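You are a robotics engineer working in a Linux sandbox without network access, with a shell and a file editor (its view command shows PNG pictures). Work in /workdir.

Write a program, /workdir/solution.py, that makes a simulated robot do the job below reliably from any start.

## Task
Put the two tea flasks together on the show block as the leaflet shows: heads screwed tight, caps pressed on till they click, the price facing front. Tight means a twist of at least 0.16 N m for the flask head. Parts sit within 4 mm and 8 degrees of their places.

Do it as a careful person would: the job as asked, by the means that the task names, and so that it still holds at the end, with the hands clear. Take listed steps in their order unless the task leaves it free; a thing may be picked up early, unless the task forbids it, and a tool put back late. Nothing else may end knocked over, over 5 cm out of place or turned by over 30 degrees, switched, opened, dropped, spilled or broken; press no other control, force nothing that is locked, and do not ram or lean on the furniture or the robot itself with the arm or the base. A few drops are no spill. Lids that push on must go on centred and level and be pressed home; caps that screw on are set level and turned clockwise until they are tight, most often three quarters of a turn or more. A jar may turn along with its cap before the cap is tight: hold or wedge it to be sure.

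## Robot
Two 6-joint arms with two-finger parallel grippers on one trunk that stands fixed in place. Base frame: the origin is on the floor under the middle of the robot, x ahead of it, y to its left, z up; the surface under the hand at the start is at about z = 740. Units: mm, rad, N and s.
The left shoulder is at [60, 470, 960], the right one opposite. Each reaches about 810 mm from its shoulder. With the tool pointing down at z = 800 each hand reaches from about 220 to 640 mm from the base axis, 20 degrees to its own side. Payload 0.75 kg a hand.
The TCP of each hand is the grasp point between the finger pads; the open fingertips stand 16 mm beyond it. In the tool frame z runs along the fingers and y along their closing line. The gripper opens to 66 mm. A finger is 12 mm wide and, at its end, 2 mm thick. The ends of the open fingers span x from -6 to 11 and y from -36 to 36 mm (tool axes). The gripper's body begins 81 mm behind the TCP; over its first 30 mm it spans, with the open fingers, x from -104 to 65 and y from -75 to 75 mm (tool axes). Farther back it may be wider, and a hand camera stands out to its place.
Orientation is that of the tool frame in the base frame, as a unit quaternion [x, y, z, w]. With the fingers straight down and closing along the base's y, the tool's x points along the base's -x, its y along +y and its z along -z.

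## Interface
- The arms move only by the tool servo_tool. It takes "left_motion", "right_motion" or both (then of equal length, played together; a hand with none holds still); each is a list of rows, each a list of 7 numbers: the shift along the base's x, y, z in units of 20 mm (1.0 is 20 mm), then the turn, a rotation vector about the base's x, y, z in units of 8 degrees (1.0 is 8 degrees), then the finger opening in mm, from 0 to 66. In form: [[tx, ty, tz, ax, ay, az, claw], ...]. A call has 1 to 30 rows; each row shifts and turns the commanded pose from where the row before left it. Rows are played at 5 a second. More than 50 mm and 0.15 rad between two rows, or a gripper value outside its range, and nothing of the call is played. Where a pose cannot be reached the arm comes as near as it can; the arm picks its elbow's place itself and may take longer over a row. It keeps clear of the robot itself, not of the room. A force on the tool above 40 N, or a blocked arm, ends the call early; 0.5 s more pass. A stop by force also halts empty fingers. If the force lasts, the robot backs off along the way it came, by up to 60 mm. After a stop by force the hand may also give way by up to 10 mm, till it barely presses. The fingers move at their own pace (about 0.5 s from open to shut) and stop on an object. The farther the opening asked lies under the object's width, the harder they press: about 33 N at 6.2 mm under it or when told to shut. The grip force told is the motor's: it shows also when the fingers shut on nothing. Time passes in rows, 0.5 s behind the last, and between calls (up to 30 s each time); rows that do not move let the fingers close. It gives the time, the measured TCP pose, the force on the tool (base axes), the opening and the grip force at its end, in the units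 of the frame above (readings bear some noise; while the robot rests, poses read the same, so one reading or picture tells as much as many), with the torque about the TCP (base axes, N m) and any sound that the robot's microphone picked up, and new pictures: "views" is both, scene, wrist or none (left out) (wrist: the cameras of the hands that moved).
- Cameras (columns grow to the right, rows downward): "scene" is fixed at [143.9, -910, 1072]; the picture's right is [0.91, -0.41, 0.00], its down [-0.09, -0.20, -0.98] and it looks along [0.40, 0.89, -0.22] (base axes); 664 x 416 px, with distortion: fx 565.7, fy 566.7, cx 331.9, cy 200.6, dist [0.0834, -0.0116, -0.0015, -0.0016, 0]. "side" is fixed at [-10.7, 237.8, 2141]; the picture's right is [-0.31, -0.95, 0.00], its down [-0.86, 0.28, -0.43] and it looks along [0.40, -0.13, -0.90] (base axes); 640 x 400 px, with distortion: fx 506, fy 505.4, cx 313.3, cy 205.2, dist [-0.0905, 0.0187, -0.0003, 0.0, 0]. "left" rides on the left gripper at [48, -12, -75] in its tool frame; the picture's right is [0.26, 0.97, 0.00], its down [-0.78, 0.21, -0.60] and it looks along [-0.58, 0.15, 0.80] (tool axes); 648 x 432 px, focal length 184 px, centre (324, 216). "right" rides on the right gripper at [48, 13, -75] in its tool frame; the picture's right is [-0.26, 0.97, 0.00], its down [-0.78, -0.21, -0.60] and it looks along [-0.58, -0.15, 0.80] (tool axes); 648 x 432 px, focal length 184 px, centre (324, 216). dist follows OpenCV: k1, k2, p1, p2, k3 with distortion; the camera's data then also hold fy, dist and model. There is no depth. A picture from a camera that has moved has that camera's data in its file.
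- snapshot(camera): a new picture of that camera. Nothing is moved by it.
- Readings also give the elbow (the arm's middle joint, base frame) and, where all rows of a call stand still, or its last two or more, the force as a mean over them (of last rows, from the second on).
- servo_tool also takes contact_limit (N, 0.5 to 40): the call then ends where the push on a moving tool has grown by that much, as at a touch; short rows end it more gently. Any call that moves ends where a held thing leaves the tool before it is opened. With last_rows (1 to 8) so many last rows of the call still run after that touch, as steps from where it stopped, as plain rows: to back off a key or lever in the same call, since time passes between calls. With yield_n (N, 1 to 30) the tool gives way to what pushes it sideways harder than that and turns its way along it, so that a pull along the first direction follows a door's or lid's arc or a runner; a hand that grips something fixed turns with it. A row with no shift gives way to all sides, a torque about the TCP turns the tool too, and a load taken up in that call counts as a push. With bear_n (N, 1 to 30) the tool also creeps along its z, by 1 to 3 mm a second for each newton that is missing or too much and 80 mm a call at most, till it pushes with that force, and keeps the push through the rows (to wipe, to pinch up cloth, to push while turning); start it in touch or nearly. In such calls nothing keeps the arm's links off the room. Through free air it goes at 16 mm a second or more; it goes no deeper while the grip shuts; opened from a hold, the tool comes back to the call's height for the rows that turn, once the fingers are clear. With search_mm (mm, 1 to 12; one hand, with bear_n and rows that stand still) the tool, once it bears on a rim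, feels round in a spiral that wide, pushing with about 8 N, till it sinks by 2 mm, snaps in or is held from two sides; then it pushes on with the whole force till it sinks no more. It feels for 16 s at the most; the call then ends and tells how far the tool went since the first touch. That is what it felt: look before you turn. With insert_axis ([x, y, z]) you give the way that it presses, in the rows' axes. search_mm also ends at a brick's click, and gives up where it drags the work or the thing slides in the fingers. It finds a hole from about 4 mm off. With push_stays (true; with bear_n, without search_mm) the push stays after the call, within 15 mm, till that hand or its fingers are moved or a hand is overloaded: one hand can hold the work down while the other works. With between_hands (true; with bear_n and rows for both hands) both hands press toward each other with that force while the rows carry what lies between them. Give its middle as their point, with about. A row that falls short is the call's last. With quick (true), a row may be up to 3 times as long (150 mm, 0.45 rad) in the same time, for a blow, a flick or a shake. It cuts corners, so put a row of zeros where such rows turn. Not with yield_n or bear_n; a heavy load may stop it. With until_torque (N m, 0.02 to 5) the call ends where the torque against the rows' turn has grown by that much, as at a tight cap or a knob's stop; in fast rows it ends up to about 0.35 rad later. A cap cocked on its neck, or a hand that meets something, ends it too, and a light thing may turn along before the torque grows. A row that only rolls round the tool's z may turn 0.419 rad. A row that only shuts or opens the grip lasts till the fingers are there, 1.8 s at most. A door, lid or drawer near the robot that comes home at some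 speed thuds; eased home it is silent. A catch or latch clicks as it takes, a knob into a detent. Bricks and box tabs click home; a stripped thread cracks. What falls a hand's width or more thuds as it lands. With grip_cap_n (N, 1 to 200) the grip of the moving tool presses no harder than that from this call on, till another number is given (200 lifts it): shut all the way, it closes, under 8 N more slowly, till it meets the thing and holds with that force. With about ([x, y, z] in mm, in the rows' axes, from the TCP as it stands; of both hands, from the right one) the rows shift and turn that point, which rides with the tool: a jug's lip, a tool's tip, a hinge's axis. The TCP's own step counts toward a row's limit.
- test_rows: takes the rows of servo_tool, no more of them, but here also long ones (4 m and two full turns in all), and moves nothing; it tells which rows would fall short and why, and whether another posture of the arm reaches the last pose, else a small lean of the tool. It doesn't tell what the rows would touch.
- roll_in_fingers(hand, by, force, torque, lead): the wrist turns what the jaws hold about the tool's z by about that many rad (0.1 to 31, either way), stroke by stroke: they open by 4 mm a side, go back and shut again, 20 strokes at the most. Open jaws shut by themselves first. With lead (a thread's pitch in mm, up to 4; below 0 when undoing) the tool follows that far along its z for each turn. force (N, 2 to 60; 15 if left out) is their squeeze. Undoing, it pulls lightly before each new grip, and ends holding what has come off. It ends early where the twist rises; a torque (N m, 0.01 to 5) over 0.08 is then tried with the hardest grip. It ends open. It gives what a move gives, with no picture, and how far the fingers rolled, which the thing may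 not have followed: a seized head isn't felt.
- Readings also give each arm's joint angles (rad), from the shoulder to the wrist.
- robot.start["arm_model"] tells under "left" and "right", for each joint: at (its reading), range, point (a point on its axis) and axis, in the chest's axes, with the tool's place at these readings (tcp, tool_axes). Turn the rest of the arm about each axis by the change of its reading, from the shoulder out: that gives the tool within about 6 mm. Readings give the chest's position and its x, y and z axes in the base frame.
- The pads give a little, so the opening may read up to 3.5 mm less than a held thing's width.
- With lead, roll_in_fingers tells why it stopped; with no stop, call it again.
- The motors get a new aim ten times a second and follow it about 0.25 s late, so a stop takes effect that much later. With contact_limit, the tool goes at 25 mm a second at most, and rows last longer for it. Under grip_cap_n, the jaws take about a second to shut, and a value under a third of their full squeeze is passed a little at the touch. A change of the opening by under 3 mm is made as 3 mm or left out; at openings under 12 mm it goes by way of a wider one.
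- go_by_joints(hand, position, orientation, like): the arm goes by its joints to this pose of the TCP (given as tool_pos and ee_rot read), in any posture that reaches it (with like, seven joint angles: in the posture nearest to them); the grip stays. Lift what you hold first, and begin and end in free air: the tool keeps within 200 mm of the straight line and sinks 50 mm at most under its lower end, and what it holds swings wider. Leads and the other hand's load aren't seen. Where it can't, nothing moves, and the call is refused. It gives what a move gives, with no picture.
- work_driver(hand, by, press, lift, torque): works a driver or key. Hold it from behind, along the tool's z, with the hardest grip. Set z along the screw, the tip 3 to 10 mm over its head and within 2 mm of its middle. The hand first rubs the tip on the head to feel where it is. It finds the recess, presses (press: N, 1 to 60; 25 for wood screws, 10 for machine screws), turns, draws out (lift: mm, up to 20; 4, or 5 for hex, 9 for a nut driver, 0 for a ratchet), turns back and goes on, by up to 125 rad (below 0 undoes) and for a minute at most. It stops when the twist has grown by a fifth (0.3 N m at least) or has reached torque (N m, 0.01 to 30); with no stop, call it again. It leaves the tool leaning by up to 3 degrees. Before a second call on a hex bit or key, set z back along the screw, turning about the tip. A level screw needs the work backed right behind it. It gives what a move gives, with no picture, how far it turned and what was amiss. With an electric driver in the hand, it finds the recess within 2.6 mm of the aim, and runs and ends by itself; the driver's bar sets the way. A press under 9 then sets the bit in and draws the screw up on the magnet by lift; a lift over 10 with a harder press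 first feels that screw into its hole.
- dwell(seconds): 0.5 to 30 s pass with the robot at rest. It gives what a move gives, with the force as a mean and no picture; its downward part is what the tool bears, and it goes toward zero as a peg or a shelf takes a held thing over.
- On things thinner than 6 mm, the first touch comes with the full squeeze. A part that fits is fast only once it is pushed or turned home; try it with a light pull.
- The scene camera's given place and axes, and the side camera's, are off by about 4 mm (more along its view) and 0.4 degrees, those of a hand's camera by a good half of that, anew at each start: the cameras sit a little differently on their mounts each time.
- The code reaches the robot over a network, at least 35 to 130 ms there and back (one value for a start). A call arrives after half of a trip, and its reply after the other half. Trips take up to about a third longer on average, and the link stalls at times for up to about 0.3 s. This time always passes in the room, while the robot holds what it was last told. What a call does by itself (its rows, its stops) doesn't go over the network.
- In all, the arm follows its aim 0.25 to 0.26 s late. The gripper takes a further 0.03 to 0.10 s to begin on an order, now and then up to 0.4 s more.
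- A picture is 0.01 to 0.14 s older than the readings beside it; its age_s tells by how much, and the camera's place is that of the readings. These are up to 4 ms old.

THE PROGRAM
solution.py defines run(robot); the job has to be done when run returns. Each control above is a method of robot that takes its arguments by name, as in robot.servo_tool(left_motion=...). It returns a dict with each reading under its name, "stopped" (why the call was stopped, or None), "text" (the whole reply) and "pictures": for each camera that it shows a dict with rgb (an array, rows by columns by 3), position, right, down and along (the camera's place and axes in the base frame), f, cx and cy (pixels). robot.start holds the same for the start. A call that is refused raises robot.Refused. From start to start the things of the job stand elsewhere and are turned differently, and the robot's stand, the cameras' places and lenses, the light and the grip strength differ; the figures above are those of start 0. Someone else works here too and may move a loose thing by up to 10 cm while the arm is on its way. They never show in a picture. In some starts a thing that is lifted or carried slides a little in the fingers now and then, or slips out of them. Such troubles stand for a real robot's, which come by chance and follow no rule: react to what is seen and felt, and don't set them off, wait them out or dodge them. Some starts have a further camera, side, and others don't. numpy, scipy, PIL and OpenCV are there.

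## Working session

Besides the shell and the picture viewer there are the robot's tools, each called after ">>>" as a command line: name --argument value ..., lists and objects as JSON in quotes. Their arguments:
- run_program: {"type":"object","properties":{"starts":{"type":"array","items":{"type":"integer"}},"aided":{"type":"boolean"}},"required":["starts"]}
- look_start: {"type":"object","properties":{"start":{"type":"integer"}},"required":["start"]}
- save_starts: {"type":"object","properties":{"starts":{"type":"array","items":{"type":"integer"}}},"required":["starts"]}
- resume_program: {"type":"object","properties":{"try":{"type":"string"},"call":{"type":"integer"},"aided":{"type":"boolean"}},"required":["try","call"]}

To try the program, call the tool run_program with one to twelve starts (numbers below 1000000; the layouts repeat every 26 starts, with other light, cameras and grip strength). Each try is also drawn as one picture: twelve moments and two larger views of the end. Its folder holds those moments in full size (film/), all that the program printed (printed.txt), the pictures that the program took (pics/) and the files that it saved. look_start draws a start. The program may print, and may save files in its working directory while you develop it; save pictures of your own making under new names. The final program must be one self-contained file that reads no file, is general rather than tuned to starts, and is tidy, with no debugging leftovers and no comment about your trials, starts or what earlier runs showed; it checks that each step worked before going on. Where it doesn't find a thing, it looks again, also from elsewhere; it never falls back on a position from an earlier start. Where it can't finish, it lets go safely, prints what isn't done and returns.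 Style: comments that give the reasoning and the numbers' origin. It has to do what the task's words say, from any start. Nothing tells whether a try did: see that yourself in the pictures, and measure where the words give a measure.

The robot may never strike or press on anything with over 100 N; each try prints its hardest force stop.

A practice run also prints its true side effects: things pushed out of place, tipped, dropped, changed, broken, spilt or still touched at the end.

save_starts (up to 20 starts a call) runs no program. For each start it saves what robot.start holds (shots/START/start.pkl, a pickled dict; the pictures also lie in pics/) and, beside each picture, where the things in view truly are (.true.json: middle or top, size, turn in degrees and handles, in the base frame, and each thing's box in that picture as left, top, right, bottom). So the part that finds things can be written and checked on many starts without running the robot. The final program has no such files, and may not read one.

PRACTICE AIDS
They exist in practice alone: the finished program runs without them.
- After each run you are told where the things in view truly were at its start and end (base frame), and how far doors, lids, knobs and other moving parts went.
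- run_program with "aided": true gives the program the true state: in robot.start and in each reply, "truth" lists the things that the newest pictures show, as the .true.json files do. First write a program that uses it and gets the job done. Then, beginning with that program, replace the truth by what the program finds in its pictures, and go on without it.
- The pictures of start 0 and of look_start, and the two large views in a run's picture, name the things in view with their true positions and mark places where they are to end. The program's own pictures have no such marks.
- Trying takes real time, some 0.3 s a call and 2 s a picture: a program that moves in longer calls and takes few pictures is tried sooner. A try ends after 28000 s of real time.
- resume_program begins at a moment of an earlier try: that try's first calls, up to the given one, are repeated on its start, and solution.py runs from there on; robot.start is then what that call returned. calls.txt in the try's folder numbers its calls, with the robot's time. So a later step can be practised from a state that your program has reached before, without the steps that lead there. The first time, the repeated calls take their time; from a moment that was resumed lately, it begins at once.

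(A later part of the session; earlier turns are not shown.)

>>> run_program --starts '[86,79,84,103,104,106,107,108,111,116,119,128]' --aided true

```text
start 86: the program ran to its end; ended at 1403 s after 779 calls; force stops 0; side effects: none; picture: runs/031_start86/film.png
truly, at the start (base frame, mm): flask boot middle [379.0, 222.0, 760.0], turned -158.0 degrees; tea flask middle [644.0, 169.0, 813.0], turned -76.0 degrees; tea strainer middle [770.0, 292.0, 758.0], turned 99.0 degrees; carry ring middle [484.0, 125.0, 759.0], turned 0.0 degrees; flask boot middle [337.0, -137.0, 753.0], turned -124.0 degrees; tea flask middle [627.0, -263.0, 813.0], turned 175.0 degrees; tea strainer middle [699.0, -363.0, 773.0], turned 115.0 degrees; carry ring middle [484.0, -225.0, 759.0], turned 0.0 degrees; price sign middle [428.0, -50.0, 772.0], turned -90.0 degrees; flask head middle [635.0, 346.0, 766.0], turned 92.0 degrees; spout cap middle [492.0, 324.0, 757.0], turned 38.0 degrees; flask head middle [643.0, -430.0, 766.0], turned -90.0 degrees; spout cap middle [466.0, -411.0, 757.0], turned -18.0 degrees; blue kit board middle [553.0, -50.0, 750.0], turned -90.0 degrees; show block middle [576.0, -50.0, 760.0], turned -90.0 degrees
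truly, at the end (base frame, mm): flask boot middle [593.0, 10.0, 773.0], turned -147.0 degrees; tea flask middle [593.0, 10.0, 829.0], turned -25.0 degrees; tea strainer middle [594.0, 10.0, 877.0], turned 147.0 degrees; carry ring middle [592.0, 21.0, 879.0], turned 92.0 degrees; flask boot middle [590.0, -112.0, 773.0], turned 112.0 degrees; tea flask middle [590.0, -112.0, 829.0], turned 177.0 degrees; tea strainer middle [589.0, -113.0, 877.0], turned 126.0 degrees; carry ring middle [589.0, -123.0, 879.0], turned -90.0 degrees; price sign middle [531.0, -51.0, 784.0], turned -90.0 degrees; flask head middle [593.0, 10.0, 902.0], turned -171.0 degrees; spout cap middle [593.0, 10.0, 918.0], turned 18.0 degrees; flask head middle [590.0, -112.0, 902.0], turned 124.0 degrees; spout cap middle [590.0, -112.0, 918.0], turned 3.0 degrees; grey tub middle [418.0, -725.0, 760.0], turned -90.0 degrees; security tag middle [248.0, -740.0, 750.0], turned -110.0 degrees; blue kit board middle [553.0, -50.0, 750.0], turned -90.0 degrees
[779 1403s] Done: both flasks and the price sign stand on the show block.

start 79: the program ran to its end; ended at 1233 s after 729 calls; force stops 0; side effects: none; picture: runs/031_start79/film.png
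truly, at the start (base frame, mm): flask boot middle [403.0, 238.0, 761.0], turned 90.0 degrees; tea flask middle [663.0, 138.0, 813.0], turned 148.0 degrees; tea strainer middle [700.0, 233.0, 773.0], turned 120.0 degrees; carry ring middle [484.0, 125.0, 759.0], turned 0.0 degrees; flask boot middle [379.0, -249.0, 760.0], turned -120.0 degrees; tea flask middle [628.0, -233.0, 813.0], turned -37.0 degrees; tea strainer middle [531.0, -413.0, 773.0], turned -101.0 degrees; carry ring middle [484.0, -225.0, 759.0], turned 0.0 degrees; price sign middle [428.0, -50.0, 772.0], turned -90.0 degrees; flask head middle [643.0, 330.0, 766.0], turned -90.0 degrees; spout cap middle [473.0, 320.0, 757.0], turned -90.0 degrees; flask head middle [643.0, -430.0, 766.0], turned -90.0 degrees; spout cap middle [473.0, -420.0, 757.0], turned -90.0 degrees; blue kit board middle [553.0, -50.0, 750.0], turned -90.0 degrees; show block middle [576.0, -50.0, 760.0], turned -90.0 degrees
truly, at the end (base frame, mm): flask boot middle [592.0, 10.0, 773.0], turned 21.0 degrees; tea flask middle [592.0, 11.0, 829.0], turned -160.0 degrees; tea strainer middle [593.0, 11.0, 877.0], turned 96.0 degrees; carry ring middle [593.0, 22.0, 879.0], turned 89.0 degrees; flask boot middle [590.0, -110.0, 773.0], turned 108.0 degrees; tea flask middle [590.0, -109.0, 829.0], turned -24.0 degrees; tea strainer middle [591.0, -109.0, 877.0], turned -52.0 degrees; carry ring middle [590.0, -119.0, 879.0], turned -91.0 degrees; price sign middle [532.0, -50.0, 784.0], turned -90.0 degrees; flask head middle [592.0, 11.0, 902.0], turned 6.0 degrees; spout cap middle [592.0, 11.0, 918.0], turned -111.0 degrees; flask head middle [590.0, -109.0, 902.0], turned 138.0 degrees; spout cap middle [590.0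, -109.0, 918.0], turned -60.0 degrees; grey tub middle [418.0, -725.0, 760.0], turned -90.0 degrees; security tag middle [248.0, -740.0, 750.0], turned -110.0 degrees; blue kit board middle [553.0, -50.0, 750.0], turned -90.0 degrees
[245 411s] the right hand does not get to its place.
[729 1233s] Done: both flasks and the price sign stand on the show block.

start 84: the program ran to its end; ended at 1042 s after 721 calls; force stops 0; side effects: fl boot black is still touched; picture: runs/031_start84/film.png
truly, at the start (base frame, mm): flask boot middle [388.0, 407.0, 761.0], turned 137.0 degrees; tea flask middle [643.0, 250.0, 813.0], turned -90.0 degrees; tea strainer middle [570.0, 424.0, 773.0], turned -156.0 degrees; carry ring middle [484.0, 225.0, 759.0], turned 0.0 degrees; flask boot middle [384.0, -97.0, 761.0], turned -61.0 degrees; tea flask middle [663.0, -135.0, 813.0], turned -120.0 degrees; tea strainer middle [605.0, -232.0, 773.0], turned -29.0 degrees; carry ring middle [484.0, -125.0, 759.0], turned 0.0 degrees; price sign middle [428.0, 50.0, 772.0], turned -90.0 degrees; flask head middle [643.0, 430.0, 766.0], turned -90.0 degrees; spout cap middle [473.0, 420.0, 757.0], turned -90.0 degrees; flask head middle [643.0, -330.0, 766.0], turned -90.0 degrees; spout cap middle [473.0, -320.0, 757.0], turned -90.0 degrees; blue kit board middle [553.0, 50.0, 750.0], turned -90.0 degrees; show block middle [576.0, 50.0, 760.0], turned -90.0 degrees
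truly, at the end (base frame, mm): flask boot middle [594.0, 104.0, 801.0], turned 106.0 degrees; tea flask middle [317.0, 84.0, 805.0], turned -120.0 degrees; tea strainer middle [570.0, 424.0, 773.0], turned -156.0 degrees; carry ring middle [484.0, 225.0, 759.0], turned 0.0 degrees; flask boot middle [579.0, -50.0, 773.0], turned -77.0 degrees; tea flask middle [663.0, -135.0, 813.0], turned -120.0 degrees; tea strainer middle [605.0, -232.0, 773.0], turned -29.0 degrees; carry ring middle [484.0, -125.0, 759.0], turned 0.0 degrees; price sign middle [428.0, 50.0, 772.0], turned -90.0 degrees; flask head middle [643.0, 430.0, 766.0], turned -90.0 degrees; spout cap middle [473.0, 420.0, 757.0], turned -90.0 degrees; flask head middle [643.0, -330.0, 766.0], turned -90.0 degrees; spout cap middle [473.0, -320.0, 757.0], turned -90.0 degrees; blue kit board middle [553.0, 50.0, 750.0], turned -90.0 degrees; show block middle [560.0, 9.0, 760.0], turned -87.0 degrees; flask leaflet middle [836.0, 25.0, 873.0], turned -91.0 degrees
[93 161s] the left boot is not in its place.
[159 265s] the left boot does not go in.
[213 337s] the left boot does not go in.
[261 403s] the left boot does not go in.
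[305 462s] the left boot does not go in.
[360 532s] the left boot does not go in.
tion occurred:

Traceback (most recent call last):
  File "<string>", line 113, in run
  File "<string>", line 110, in whole
  File "/workdir/src/h_job.py", line 446, in run
    job.work()
    ~~~~~~~~^^
  File "/workdir/src/h_job.py", line 404, in work
    print(f'Trying again: {trouble}.')
    ~~~~~^^^^^^^^^^^^^^^^^^^^^^^^^^^^^
  File "<string>", line 25, in print
RuntimeError: too much trouble

start 103: the program ran to its end; ended at 1414 s after 813 calls; force stops 0; side effects: none; picture: runs/031_start103/film.png
truly, at the start (base frame, mm): flask boot middle [386.0, 299.0, 761.0], turned -85.0 degrees; tea flask middle [651.0, 263.0, 813.0], turned -116.0 degrees; tea strainer middle [771.0, 358.0, 758.0], turned 80.0 degrees; carry ring middle [484.0, 225.0, 759.0], turned 0.0 degrees; flask boot middle [374.0, -183.0, 759.0], turned 148.0 degrees; tea flask middle [648.0, -135.0, 813.0], turned -162.0 degrees; tea strainer middle [530.0, -314.0, 773.0], turned -77.0 degrees; carry ring middle [484.0, -125.0, 759.0], turned 0.0 degrees; price sign middle [428.0, 50.0, 772.0], turned -90.0 degrees; flask head middle [631.0, 397.0, 766.0], turned 69.0 degrees; spout cap middle [473.0, 420.0, 757.0], turned -90.0 degrees; flask head middle [643.0, -330.0, 766.0], turned -90.0 degrees; spout cap middle [473.0, -320.0, 757.0], turned -90.0 degrees; blue kit board middle [553.0, 50.0, 750.0], turned -90.0 degrees; show block middle [576.0, 50.0, 760.0], turned -90.0 degrees
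truly, at the end (base frame, mm): flask boot middle [592.0, 111.0, 773.0], turned 131.0 degrees; tea flask middle [592.0, 111.0, 829.0], turned -130.0 degrees; tea strainer middle [591.0, 111.0, 877.0], turned -40.0 degrees; carry ring middle [591.0, 122.0, 879.0], turned 90.0 degrees; flask boot middle [593.0, -9.0, 773.0], turned -100.0 degrees; tea flask middle [592.0, -9.0, 829.0], turned -150.0 degrees; tea strainer middle [591.0, -9.0, 877.0], turned -38.0 degrees; carry ring middle [592.0, -20.0, 879.0], turned -86.0 degrees; price sign middle [531.0, 51.0, 784.0], turned -90.0 degrees; flask head middle [592.0, 111.0, 902.0], turned -115.0 degrees; spout cap middle [592.0, 111.0, 918.0], turned -110.0 degrees; flask head middle [592.0, -9.0, 902.0], turned 77.0 degrees; spout cap middle [592.0, -9.0, 918.0], turned -70.0 degrees; grey tub middle [418.0, -625.0, 760.0], turned -90.0 degrees; security tag middle [248.0, -640.0, 750.0], turned -110.0 degrees; blue kit board middle [553.0, 50.0, 750.0], turned -90.0 degrees
[813 1414s] Done: both flasks and the price sign stand on the show block.

start 104: the program ran to its end; ended at 1204 s after 699 calls; force stops 1, the hardest at 40 N; side effects: none; picture: runs/031_start104/film.png
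truly, at the start (base frame, mm): flask boot middle [404.0, 378.0, 761.0], turned -73.0 degrees; tea flask middle [648.0, 217.0, 813.0], turned 51.0 degrees; tea strainer middle [561.0, 357.0, 773.0], turned 26.0 degrees; carry ring middle [484.0, 175.0, 759.0], turned 0.0 degrees; flask boot middle [323.0, -113.0, 753.0], turned 39.0 degrees; tea flask middle [634.0, -217.0, 813.0], turned 39.0 degrees; tea strainer middle [709.0, -303.0, 773.0], turned -123.0 degrees; carry ring middle [484.0, -175.0, 759.0], turned 0.0 degrees; price sign middle [428.0, 0.0, 772.0], turned -90.0 degrees; flask head middle [649.0, 393.0, 766.0], turned -23.0 degrees; spout cap middle [473.0, 370.0, 757.0], turned -90.0 degrees; flask head middle [659.0, -396.0, 766.0], turned 137.0 degrees; spout cap middle [473.0, -370.0, 757.0], turned -90.0 degrees; blue kit board middle [553.0, 0.0, 750.0], turned -90.0 degrees; show block middle [576.0, 0.0, 760.0], turned -90.0 degrees
truly, at the end (base frame, mm): flask boot middle [592.0, 59.0, 773.0], turned 164.0 degrees; tea flask middle [592.0, 59.0, 829.0], turned 28.0 degrees; tea strainer middle [593.0, 58.0, 877.0], turned 23.0 degrees; carry ring middle [592.0, 69.0, 879.0], turned 90.0 degrees; flask boot middle [591.0, -62.0, 773.0], turned -48.0 degrees; tea flask middle [591.0, -63.0, 829.0], turned 47.0 degrees; tea strainer middle [590.0, -62.0, 877.0], turned -106.0 degrees; carry ring middle [591.0, -73.0, 879.0], turned -90.0 degrees; price sign middle [533.0, -1.0, 784.0], turned -90.0 degrees; flask head middle [592.0, 59.0, 902.0], turned 113.0 degrees; spout cap middle [592.0, 59.0, 918.0], turned -112.0 degrees; flask head middle [591.0, -63.0, 902.0], turned -13.0 degrees; spout cap middle [591.0, -63.0, 918.0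], turned -65.0 degrees; grey tub middle [418.0, -675.0, 760.0], turned -90.0 degrees; blue kit board middle [554.0, -1.0, 750.0], turned -90.0 degrees; show block middle [576.0, -1.0, 760.0], turned -90.0 degrees
[648 1108s] the left arm stopped: stopped in row 10 (left hand): the force on the tool p
[699 1204s] Done: both flasks and the price sign stand on the show block.

start 106: the program ran to its end; ended at 1271 s after 785 calls; force stops 0; side effects: none; picture: runs/031_start106/film.png
truly, at the start (base frame, mm): flask boot middle [368.0, 189.0, 758.0], turned 103.0 degrees; tea flask middle [651.0, 192.0, 813.0], turned 77.0 degrees; tea strainer middle [548.0, 352.0, 773.0], turned -124.0 degrees; carry ring middle [484.0, 175.0, 759.0], turned 0.0 degrees; flask boot middle [473.0, -275.0, 761.0], turned -90.0 degrees; tea flask middle [654.0, -210.0, 813.0], turned 64.0 degrees; tea strainer middle [557.0, -410.0, 773.0], turned -98.0 degrees; carry ring middle [484.0, -175.0, 759.0], turned 0.0 degrees; price sign middle [428.0, 0.0, 772.0], turned -90.0 degrees; flask head middle [643.0, 380.0, 766.0], turned -90.0 degrees; spout cap middle [473.0, 370.0, 757.0], turned -90.0 degrees; flask head middle [655.0, -395.0, 766.0], turned 178.0 degrees; spout cap middle [463.0, -380.0, 757.0], turned -123.0 degrees; blue kit board middle [553.0, 0.0, 750.0], turned -90.0 degrees; show block middle [576.0, 0.0, 760.0], turned -90.0 degrees
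truly, at the end (base frame, mm): flask boot middle [590.0, 59.0, 773.0], turned -65.0 degrees; tea flask middle [590.0, 60.0, 829.0], turned 66.0 degrees; tea strainer middle [590.0, 59.0, 877.0], turned -84.0 degrees; carry ring middle [590.0, 70.0, 879.0], turned 89.0 degrees; flask boot middle [590.0, -61.0, 773.0], turned 175.0 degrees; tea flask middle [591.0, -62.0, 829.0], turned 85.0 degrees; tea strainer middle [591.0, -61.0, 877.0], turned -37.0 degrees; carry ring middle [590.0, -72.0, 879.0], turned -92.0 degrees; price sign middle [530.0, 1.0, 784.0], turned -90.0 degrees; flask head middle [590.0, 60.0, 902.0], turned 88.0 degrees; spout cap middle [590.0, 60.0, 918.0], turned -120.0 degrees; flask head middle [591.0, -62.0, 902.0], turned 58.0 degrees; spout cap middle [591.0, -62.0, 918.0], turned -93.0 degrees; grey tub middle [418.0, -675.0, 760.0], turned -90.0 degrees; security tag middle [248.0, -690.0, 750.0], turned -110.0 degrees; blue kit board middle [553.0, 0.0, 750.0], turned -90.0 degrees
[785 1270s] Done: both flasks and the price sign stand on the show block.

start 107: the program ran to its end; ended at 1360 s after 773 calls; force stops 0; side effects: none; picture: runs/031_start107/film.png
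truly, at the start (base frame, mm): flask boot middle [311.0, 135.0, 753.0], turned -42.0 degrees; tea flask middle [643.0, 150.0, 813.0], turned -90.0 degrees; tea strainer middle [563.0, 189.0, 773.0], turned -156.0 degrees; carry ring middle [484.0, 125.0, 759.0], turned 0.0 degrees; flask boot middle [372.0, -234.0, 759.0], turned -124.0 degrees; tea flask middle [643.0, -250.0, 813.0], turned -90.0 degrees; tea strainer middle [558.0, -337.0, 773.0], turned 130.0 degrees; carry ring middle [484.0, -225.0, 759.0], turned 0.0 degrees; price sign middle [428.0, -50.0, 772.0], turned -90.0 degrees; flask head middle [643.0, 330.0, 766.0], turned -90.0 degrees; spout cap middle [473.0, 320.0, 757.0], turned -90.0 degrees; flask head middle [630.0, -413.0, 766.0], turned -169.0 degrees; spout cap middle [464.0, -438.0, 757.0], turned 38.0 degrees; blue kit board middle [553.0, -50.0, 750.0], turned -90.0 degrees; show block middle [575.0, -50.0, 760.0], turned -90.0 degrees
truly, at the end (base frame, mm): flask boot middle [591.0, 9.0, 773.0], turned 128.0 degrees; tea flask middle [591.0, 9.0, 829.0], turned -39.0 degrees; tea strainer middle [592.0, 10.0, 877.0], turned 117.0 degrees; carry ring middle [591.0, 20.0, 879.0], turned 90.0 degrees; flask boot middle [590.0, -112.0, 773.0], turned -169.0 degrees; tea flask middle [590.0, -112.0, 829.0], turned -79.0 degrees; tea strainer middle [590.0, -112.0, 877.0], turned 140.0 degrees; carry ring middle [590.0, -123.0, 879.0], turned -90.0 degrees; price sign middle [532.0, -51.0, 784.0], turned -90.0 degrees; flask head middle [591.0, 9.0, 902.0], turned 13.0 degrees; spout cap middle [591.0, 9.0, 918.0], turned -114.0 degrees; flask head middle [590.0, -113.0, 902.0], turned 63.0 degrees; spout cap middle [590.0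, -113.0, 918.0], turned 77.0 degrees; grey tub middle [418.0, -725.0, 760.0], turned -90.0 degrees; blue kit board middle [553.0, -50.0, 750.0], turned -90.0 degrees; show block middle [575.0, -51.0, 760.0], turned -90.0 degrees
[410 720s] the left arm stopped: left hand out of reach, approached as far as the arm c
[773 1360s] Done: both flasks and the price sign stand on the show block.

start 108: the program ran to its end; ended at 1279 s after 751 calls; force stops 0; side effects: none; picture: runs/031_start108/film.png
truly, at the start (base frame, mm): flask boot middle [378.0, 77.0, 760.0], turned 5.0 degrees; tea flask middle [624.0, 158.0, 813.0], turned -81.0 degrees; tea strainer middle [528.0, 321.0, 773.0], turned 61.0 degrees; carry ring middle [484.0, 125.0, 759.0], turned 0.0 degrees; flask boot middle [310.0, -205.0, 753.0], turned 177.0 degrees; tea flask middle [643.0, -250.0, 813.0], turned -90.0 degrees; tea strainer middle [678.0, -367.0, 773.0], turned -13.0 degrees; carry ring middle [484.0, -225.0, 759.0], turned 0.0 degrees; price sign middle [428.0, -50.0, 772.0], turned -90.0 degrees; flask head middle [643.0, 330.0, 766.0], turned -90.0 degrees; spout cap middle [463.0, 302.0, 757.0], turned -80.0 degrees; flask head middle [643.0, -430.0, 766.0], turned -90.0 degrees; spout cap middle [473.0, -420.0, 757.0], turned -90.0 degrees; blue kit board middle [553.0, -50.0, 750.0], turned -90.0 degrees; show block middle [576.0, -50.0, 760.0], turned -90.0 degrees
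truly, at the end (base frame, mm): flask boot middle [592.0, 9.0, 773.0], turned 60.0 degrees; tea flask middle [593.0, 10.0, 829.0], turned -108.0 degrees; tea strainer middle [592.0, 10.0, 877.0], turned 51.0 degrees; carry ring middle [593.0, 20.0, 879.0], turned 87.0 degrees; flask boot middle [591.0, -111.0, 773.0], turned 86.0 degrees; tea flask middle [590.0, -112.0, 829.0], turned -66.0 degrees; tea strainer middle [590.0, -112.0, 877.0], turned 26.0 degrees; carry ring middle [591.0, -123.0, 879.0], turned -89.0 degrees; price sign middle [533.0, -51.0, 784.0], turned -90.0 degrees; flask head middle [593.0, 10.0, 902.0], turned 137.0 degrees; spout cap middle [593.0, 10.0, 918.0], turned -101.0 degrees; flask head middle [590.0, -112.0, 902.0], turned 135.0 degrees; spout cap middle [590.0, -112.0, 918.0], turned -60.0 degrees; grey tub middle [418.0, -725.0, 760.0], turned -90.0 degrees; security tag middle [248.0, -740.0, 750.0], turned -110.0 degrees; blue kit board middle [553.0, -50.0, 750.0], turned -90.0 degrees
[751 1279s] Done: both flasks and the price sign stand on the show block.

start 111: the program ran to its end; ended at 1201 s after 710 calls; force stops 0; side effects: none; picture: runs/031_start111/film.png
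truly, at the start (base frame, mm): flask boot middle [389.0, 284.0, 761.0], turned -166.0 degrees; tea flask middle [646.0, 134.0, 813.0], turned -78.0 degrees; tea strainer middle [575.0, 295.0, 773.0], turned -61.0 degrees; carry ring middle [484.0, 125.0, 759.0], turned 0.0 degrees; flask boot middle [385.0, -270.0, 761.0], turned -169.0 degrees; tea flask middle [643.0, -250.0, 813.0], turned -90.0 degrees; tea strainer middle [558.0, -338.0, 773.0], turned -148.0 degrees; carry ring middle [484.0, -225.0, 759.0], turned 0.0 degrees; price sign middle [428.0, -50.0, 772.0], turned -90.0 degrees; flask head middle [659.0, 322.0, 766.0], turned 45.0 degrees; spout cap middle [473.0, 320.0, 757.0], turned -90.0 degrees; flask head middle [663.0, -400.0, 766.0], turned 92.0 degrees; spout cap middle [473.0, -420.0, 757.0], turned -90.0 degrees; blue kit board middle [553.0, -50.0, 750.0], turned -90.0 degrees; show block middle [576.0, -50.0, 760.0], turned -90.0 degrees
truly, at the end (base frame, mm): flask boot middle [592.0, 10.0, 773.0], turned 126.0 degrees; tea flask middle [592.0, 10.0, 829.0], turned -22.0 degrees; tea strainer middle [592.0, 11.0, 877.0], turned -174.0 degrees; carry ring middle [593.0, 21.0, 879.0], turned 89.0 degrees; flask boot middle [593.0, -110.0, 773.0], turned 63.0 degrees; tea flask middle [592.0, -110.0, 829.0], turned -64.0 degrees; tea strainer middle [593.0, -110.0, 877.0], turned -128.0 degrees; carry ring middle [593.0, -120.0, 879.0], turned -89.0 degrees; price sign middle [533.0, -51.0, 784.0], turned -89.0 degrees; flask head middle [592.0, 10.0, 902.0], turned 154.0 degrees; spout cap middle [592.0, 10.0, 918.0], turned -110.0 degrees; flask head middle [592.0, -110.0, 902.0], turned -40.0 degrees; spout cap middle [592.0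, -110.0, 918.0], turned -60.0 degrees; grey tub middle [418.0, -725.0, 760.0], turned -90.0 degrees; security tag middle [248.0, -740.0, 750.0], turned -110.0 degrees; blue kit board middle [553.0, -50.0, 750.0], turned -90.0 degrees
[710 1201s] Done: both flasks and the price sign stand on the show block.

start 116: the program ran to its end; ended at 1297 s after 738 calls; force stops 0; side effects: none; picture: runs/031_start116/film.png
truly, at the start (base frame, mm): flask boot middle [407.0, 43.0, 761.0], turned 134.0 degrees; tea flask middle [643.0, 150.0, 813.0], turned -90.0 degrees; tea strainer middle [535.0, 336.0, 773.0], turned -173.0 degrees; carry ring middle [484.0, 125.0, 759.0], turned 0.0 degrees; flask boot middle [441.0, -142.0, 761.0], turned 18.0 degrees; tea flask middle [643.0, -250.0, 813.0], turned -90.0 degrees; tea strainer middle [714.0, -376.0, 773.0], turned 149.0 degrees; carry ring middle [484.0, -225.0, 759.0], turned 0.0 degrees; price sign middle [428.0, -50.0, 772.0], turned -90.0 degrees; flask head middle [643.0, 330.0, 766.0], turned -90.0 degrees; spout cap middle [473.0, 320.0, 757.0], turned -90.0 degrees; flask head middle [625.0, -396.0, 766.0], turned -44.0 degrees; spout cap middle [473.0, -420.0, 757.0], turned -90.0 degrees; blue kit board middle [553.0, -50.0, 750.0], turned -90.0 degrees; show block middle [575.0, -50.0, 760.0], turned -90.0 degrees
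truly, at the end (base frame, mm): flask boot middle [591.0, 9.0, 773.0], turned 84.0 degrees; tea flask middle [591.0, 9.0, 829.0], turned -98.0 degrees; tea strainer middle [591.0, 9.0, 877.0], turned 151.0 degrees; carry ring middle [591.0, 19.0, 879.0], turned 90.0 degrees; flask boot middle [590.0, -111.0, 773.0], turned -104.0 degrees; tea flask middle [589.0, -112.0, 829.0], turned -85.0 degrees; tea strainer middle [590.0, -112.0, 877.0], turned 160.0 degrees; carry ring middle [589.0, -123.0, 879.0], turned -91.0 degrees; price sign middle [530.0, -51.0, 784.0], turned -90.0 degrees; flask head middle [591.0, 9.0, 902.0], turned 145.0 degrees; spout cap middle [591.0, 9.0, 918.0], turned -111.0 degrees; flask head middle [589.0, -112.0, 902.0], turned 157.0 degrees; spout cap middle [589.0, -112.0, 918.0], turned -71.0 degrees; grey tub middle [418.0, -725.0, 760.0], turned -90.0 degrees; blue kit board middle [553.0, -50.0, 750.0], turned -90.0 degrees; show block middle [576.0, -51.0, 760.0], turned -90.0 degrees
[738 1297s] Done: both flasks and the price sign stand on the show block.

start 119: the program ran to its end; ended at 1202 s after 667 calls; force stops 5, the hardest at 40 N; side effects: fl ring black is still touched; fl head black is still touched; picture: runs/031_start119/film.png
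truly, at the start (base frame, mm): flask boot middle [444.0, 360.0, 761.0], turned 4.0 degrees; tea flask middle [693.0, 150.0, 813.0], turned -90.0 degrees; tea strainer middle [626.0, 322.0, 773.0], turned 117.0 degrees; carry ring middle [534.0, 125.0, 759.0], turned 0.0 degrees; flask boot middle [412.0, -293.0, 758.0], turned 178.0 degrees; tea flask middle [693.0, -250.0, 813.0], turned -90.0 degrees; tea strainer middle [599.0, -307.0, 773.0], turned 94.0 degrees; carry ring middle [534.0, -225.0, 759.0], turned 0.0 degrees; price sign middle [478.0, -50.0, 772.0], turned -90.0 degrees; flask head middle [693.0, 330.0, 766.0], turned -90.0 degrees; spout cap middle [523.0, 320.0, 757.0], turned -90.0 degrees; flask head middle [693.0, -430.0, 766.0], turned -90.0 degrees; spout cap middle [529.0, -438.0, 757.0], turned 54.0 degrees; blue kit board middle [603.0, -50.0, 750.0], turned -90.0 degrees; show block middle [625.0, -50.0, 760.0], turned -90.0 degrees
truly, at the end (base frame, mm): flask boot middle [644.0, 9.0, 773.0], turned 16.0 degrees; tea flask middle [527.0, -320.0, 814.0], turned -32.0 degrees; tea strainer middle [525.0, -321.0, 862.0], turned 88.0 degrees; carry ring middle [527.0, -311.0, 864.0], turned 80.0 degrees; flask boot middle [642.0, -122.0, 791.0], turned 140.0 degrees; tea flask middle [601.0, -177.0, 786.0], turned 129.0 degrees; tea strainer middle [567.0, -227.0, 774.0], turned 146.0 degrees; carry ring middle [573.0, -233.0, 768.0], turned -24.0 degrees; price sign middle [478.0, -50.0, 772.0], turned -90.0 degrees; flask head middle [525.0, -321.0, 891.0], turned -70.0 degrees; spout cap middle [523.0, 320.0, 757.0], turned -90.0 degrees; flask head middle [693.0, -430.0, 766.0], turned -90.0 degrees; spout cap middle [529.0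, -438.0, 757.0], turned 54.0 degrees; blue kit board middle [603.0, -50.0, 750.0], turned -90.0 degrees; show block middle [628.0, -50.0, 760.0], turned -90.0 degrees; flask leaflet middle [886.0, -72.0, 873.0], turned -90.0 degrees
[332 611s] the right hand does not get to its place.
[386 704s] the left head does not sit right.
[451 815s] the left head does not go in.
[506 907s] the left head does not go in.
[565 1003s] the left head does not go in.
[628 1099s] the left head does not go in.
tion occurred:

Traceback (most recent call last):
  File "<string>", line 113, in run
  File "<string>", line 110, in whole
  File "/workdir/src/h_job.py", line 446, in run
    job.work()
    ~~~~~~~~^^
  File "/workdir/src/h_job.py", line 404, in work
    print(f'Trying again: {trouble}.')
    ~~~~~^^^^^^^^^^^^^^^^^^^^^^^^^^^^^
  File "<string>", line 25, in print
RuntimeError: too much trouble

start 128: the program ran to its end; ended at 1246 s after 737 calls; force stops 0; side effects: none; picture: runs/031_start128/film.png
truly, at the start (base frame, mm): flask boot middle [422.0, 326.0, 761.0], turned -120.0 degrees; tea flask middle [643.0, 250.0, 813.0], turned -90.0 degrees; tea strainer middle [543.0, 292.0, 773.0], turned 78.0 degrees; carry ring middle [484.0, 225.0, 759.0], turned 0.0 degrees; flask boot middle [473.0, -225.0, 761.0], turned -90.0 degrees; tea flask middle [643.0, -150.0, 813.0], turned -90.0 degrees; tea strainer middle [578.0, -428.0, 758.0], turned -17.0 degrees; carry ring middle [484.0, -125.0, 759.0], turned 0.0 degrees; price sign middle [428.0, 50.0, 772.0], turned -90.0 degrees; flask head middle [643.0, 430.0, 766.0], turned -90.0 degrees; spout cap middle [473.0, 420.0, 757.0], turned -90.0 degrees; flask head middle [643.0, -330.0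, 766.0], turned -90.0 degrees; spout cap middle [473.0, -320.0, 757.0], turned -90.0 degrees; blue kit board middle [553.0, 50.0, 750.0], turned -90.0 degrees; show block middle [575.0, 50.0, 760.0], turned -90.0 degrees
truly, at the end (base frame, mm): flask boot middle [593.0, 110.0, 773.0], turned 56.0 degrees; tea flask middle [593.0, 110.0, 829.0], turned -114.0 degrees; tea strainer middle [593.0, 109.0, 877.0], turned 40.0 degrees; carry ring middle [594.0, 121.0, 879.0], turned 87.0 degrees; flask boot middle [592.0, -8.0, 773.0], turned -139.0 degrees; tea flask middle [591.0, -8.0, 829.0], turned -85.0 degrees; tea strainer middle [591.0, -8.0, 877.0], turned 52.0 degrees; carry ring middle [592.0, -19.0, 879.0], turned -86.0 degrees; price sign middle [534.0, 51.0, 784.0], turned -90.0 degrees; flask head middle [593.0, 110.0, 902.0], turned 75.0 degrees; spout cap middle [593.0, 110.0, 918.0], turned -109.0 degrees; flask head middle [591.0, -8.0, 902.0], turned -174.0 degrees; spout cap middle [591.0, -8.0, 918.0], turned -70.0 degrees; grey tub middle [418.0, -625.0, 760.0], turned -90.0 degrees; security tag middle [248.0, -640.0, 750.0], turned -110.0 degrees; blue kit board middle [553.0, 50.0, 750.0], turned -90.0 degrees
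[457 765s] the right head does not sit right.
[737 1246s] Done: both flasks and the price sign stand on the show block.
```

```bash
cd /workdir; cp -r src src_bak_031; awk -F'[][ ]' '$2>=20 && $2<=108' runs/031_start84/dev.txt | cut -c1-190 | grep -v "spot.*\[20" | tail -n +14 | head -70
```

```text
[22 40s] == left boot  [] pics 8
[22 40s]  plan left left boot to [ 15.6  60.1 760. ] cost 1.0 tilt 35 world tilt 35 az -10 [-2.   2.6 26.3 -0.6 -3.8  0.1]
[24 53s]  rest left boot True 0.79/1 e-t [ 1.6  1.  -1.3] tilt 0/0 z748
[26 55s]  rest left boot True 0.80/1 e-t [ 1.8  1.  -1.2] tilt 0/0 z748
[27 56s]   settle 1 [-0.8  0.2 -0.5] [ 0.  -0.   0.2]
[29 58s]  rest left boot True 0.80/1 e-t [ 1.9  1.2 -1. ] tilt 0/0 z748
[33 63s]  held  0.79/1 gap 57.6 pad [ 1.3  0.  21.6] e-t [ 1.1  1.2 -1.6] tilt 1/0 z775
[33 63s] == left boot  ['left'] pics 12
[35 69s]  held  0.80/1 gap 57.6 pad [ 1.3  0.  21.6] e-t [ 0.2 -0.2 -0.7] tilt 0/1 z787
[37 71s]  held  0.78/1 gap 57.6 pad [ 1.4  0.  21.5] e-t [ 0.1 -0.1 -0.3] tilt 0/1 z773
[41 76s]   settle 4 [-0.9 -1.   0.5] [-0.5  0.1 -0.1]
[42 76s]  held  0.78/1 gap 57.6 pad [ 1.3  0.1 21.6] e-t [ 0.  -0.1 -1. ] tilt 0/1 z772
[46 81s]   settle 4 [-0.2 -0.4  2.1] [-0.1 -0.2 -0.4]
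[47 81s]  held  0.77/1 gap 57.6 pad [ 1.4  0.1 21.5] e-t [-0.7  0.5 -0.3] tilt 0/1 z771
[49 83s]  held  0.77/1 gap 57.6 pad [ 1.5  0.1 21.5] e-t [-0.7  0.6 -0.3] tilt 0/0 z763
[52 86s]  seated left boot True 0.78/1 (array([-1. , -0.2, -0.3]), np.float64(0.7)) bo(-0,-1 z760 y115 t0)
[52 86s] == right boot  [] pics 18
[54 92s]  plan right right boot to [ 15.6 -60.1 760. ] cost 1.5 tilt 45 world tilt 45 az 50 [ 8.4  5.4 21.2  0.  -3.3  1.2]
[56 98s]  rest right boot True 0.78/1 e-t [ 1.7  0.7 -1.3] tilt 0/0 z748
[58 100s]  rest right boot True 0.75/1 e-t [ 2.2  1.3 -1.7] tilt 0/0 z748
[60 102s]  rest right boot True 0.73/1 e-t [ 2.3  1.4 -1.9] tilt 0/0 z748
[64 107s]  held  0.70/1 gap 58.3 pad [ 1.   0.1 21.8] e-t [ 1.8  1.5 -2.6] tilt 0/0 z774
[64 107s] == right boot  ['right'] pics 22
[66 111s]  held  0.71/1 gap 58.3 pad [ 1.   0.1 21.9] e-t [-0.9  0.1 -1.5] tilt 1/0 z788
[68 113s]  held  0.74/1 gap 58.3 pad [ 1.1  0.1 21.8] e-t [-1.  -0.6 -0.9] tilt 0/0 z773
[70 115s]  held  0.77/1 gap 58.3 pad [ 1.4 -0.  21.7] e-t [-1.6 -0.8 -0.9] tilt 0/0 z762
[73 119s]  seated right boot True 0.76/1 (array([-0.1,  0.3, -0.4]), np.float64(0.6)) bo(1,1 z760 y-80 t0)
[73 119s] == left flask  [] pics 26
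[75 125s]  plan left left flask to [ 14.6  59.9 764. ] cost 0.0 tilt 25 world tilt 25 az -20 [-3.6  8.  11.8 -0.1  7.  -0.2]
[77 129s]  rest left flask True 0.67/1 e-t [-0.9  0.3 -0.2] tilt 1/0 z748
[79 131s]  rest left flask True 0.70/1 e-t [-0.5  0.2 -0.6] tilt 1/0 z748
[81 136s]  rest left flask True 0.76/1 e-t [-0.8  0.2 -0.6] tilt 1/0 z748
[84 139s]   settle 2 [-0.2  0.6  0.4] [ 0.1 -0.1  0.3]
[87 144s]  held  0.50/150 gap 50.6 pad [ 3.2  0.3 69.2] e-t [-1.3  0.9 23. ] tilt 2/1 z757
[87 144s] == left flask  ['left'] pics 30
[89 149s]   look 0.35 [0. 0. 0.]
[89 149s]  held  0.53/150 gap 50.6 pad [ 1.1 -0.2 80.3] e-t [-1.   0.5 11.3] tilt 6/2 z786
[89 149s]  rest left boot False 0.34/12 e-t [20.1 42.9 -7.1] tilt 0/14 z757
[91 156s]   look 0.46 [-0.1 -0.3 -0.1]
[91 156s]  block 0.27 [0. 0. 0.] 0.0 [(array([-17.5, -39. , 760. ]), -87.0)]
[91 156s]  inspect right [-165.5 -183.5  173.3] 0.78
[91 156s]  rest left boot False 0.34/12 e-t [20.1 42.9 -7.1] tilt 0/14 z757
[93 161s] PRINT Trying again: the left boot is not in its place.
[93 161s]    from check_placed:48 < line_up:89 < onto_mate:121 < insert:146 < advance:347 < work:399
[94 162s] == left boot  ['left'] pics 32
[96 168s]  held  0.56/60 gap 50.6 pad [ 0.9 -0.7 92.8] e-t [ 1.9 -0.6 -0. ] tilt 2/3 z751
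[99 175s] == left boot  [] pics 33
[101 179s]  seated left boot False 0.00/12 False 
[101 179s]  spot left boot False 0.00/0 
[103 182s]  seated left boot False 0.00/12 False 
[103 182s]  spot left boot False 0.00/0 
[105 187s]  seated left boot False 0.05/12 (array([-4. ,  1.8, -0.6]), np.float64(1.4)) 
[105 187s]  spot left boot True 0.75/1 e-t [ 0.4 -0.6 -1.6] tilt 0/0 z760
[105 187s] == left boot  [] pics 36
[105 187s]  plan left left boot to [ 15.6  60.1 760. ] cost 1.0 tilt 25 world tilt 25 az -30 [-6.8  9.7  9.8  0.8  7.3 -2.2]
[107 193s]   look 0.29 [0. 0. 0.]
[107 193s]  rest left boot True 0.73/1 e-t [-0.3  0.1 -0.7] tilt 0/0 z760
```

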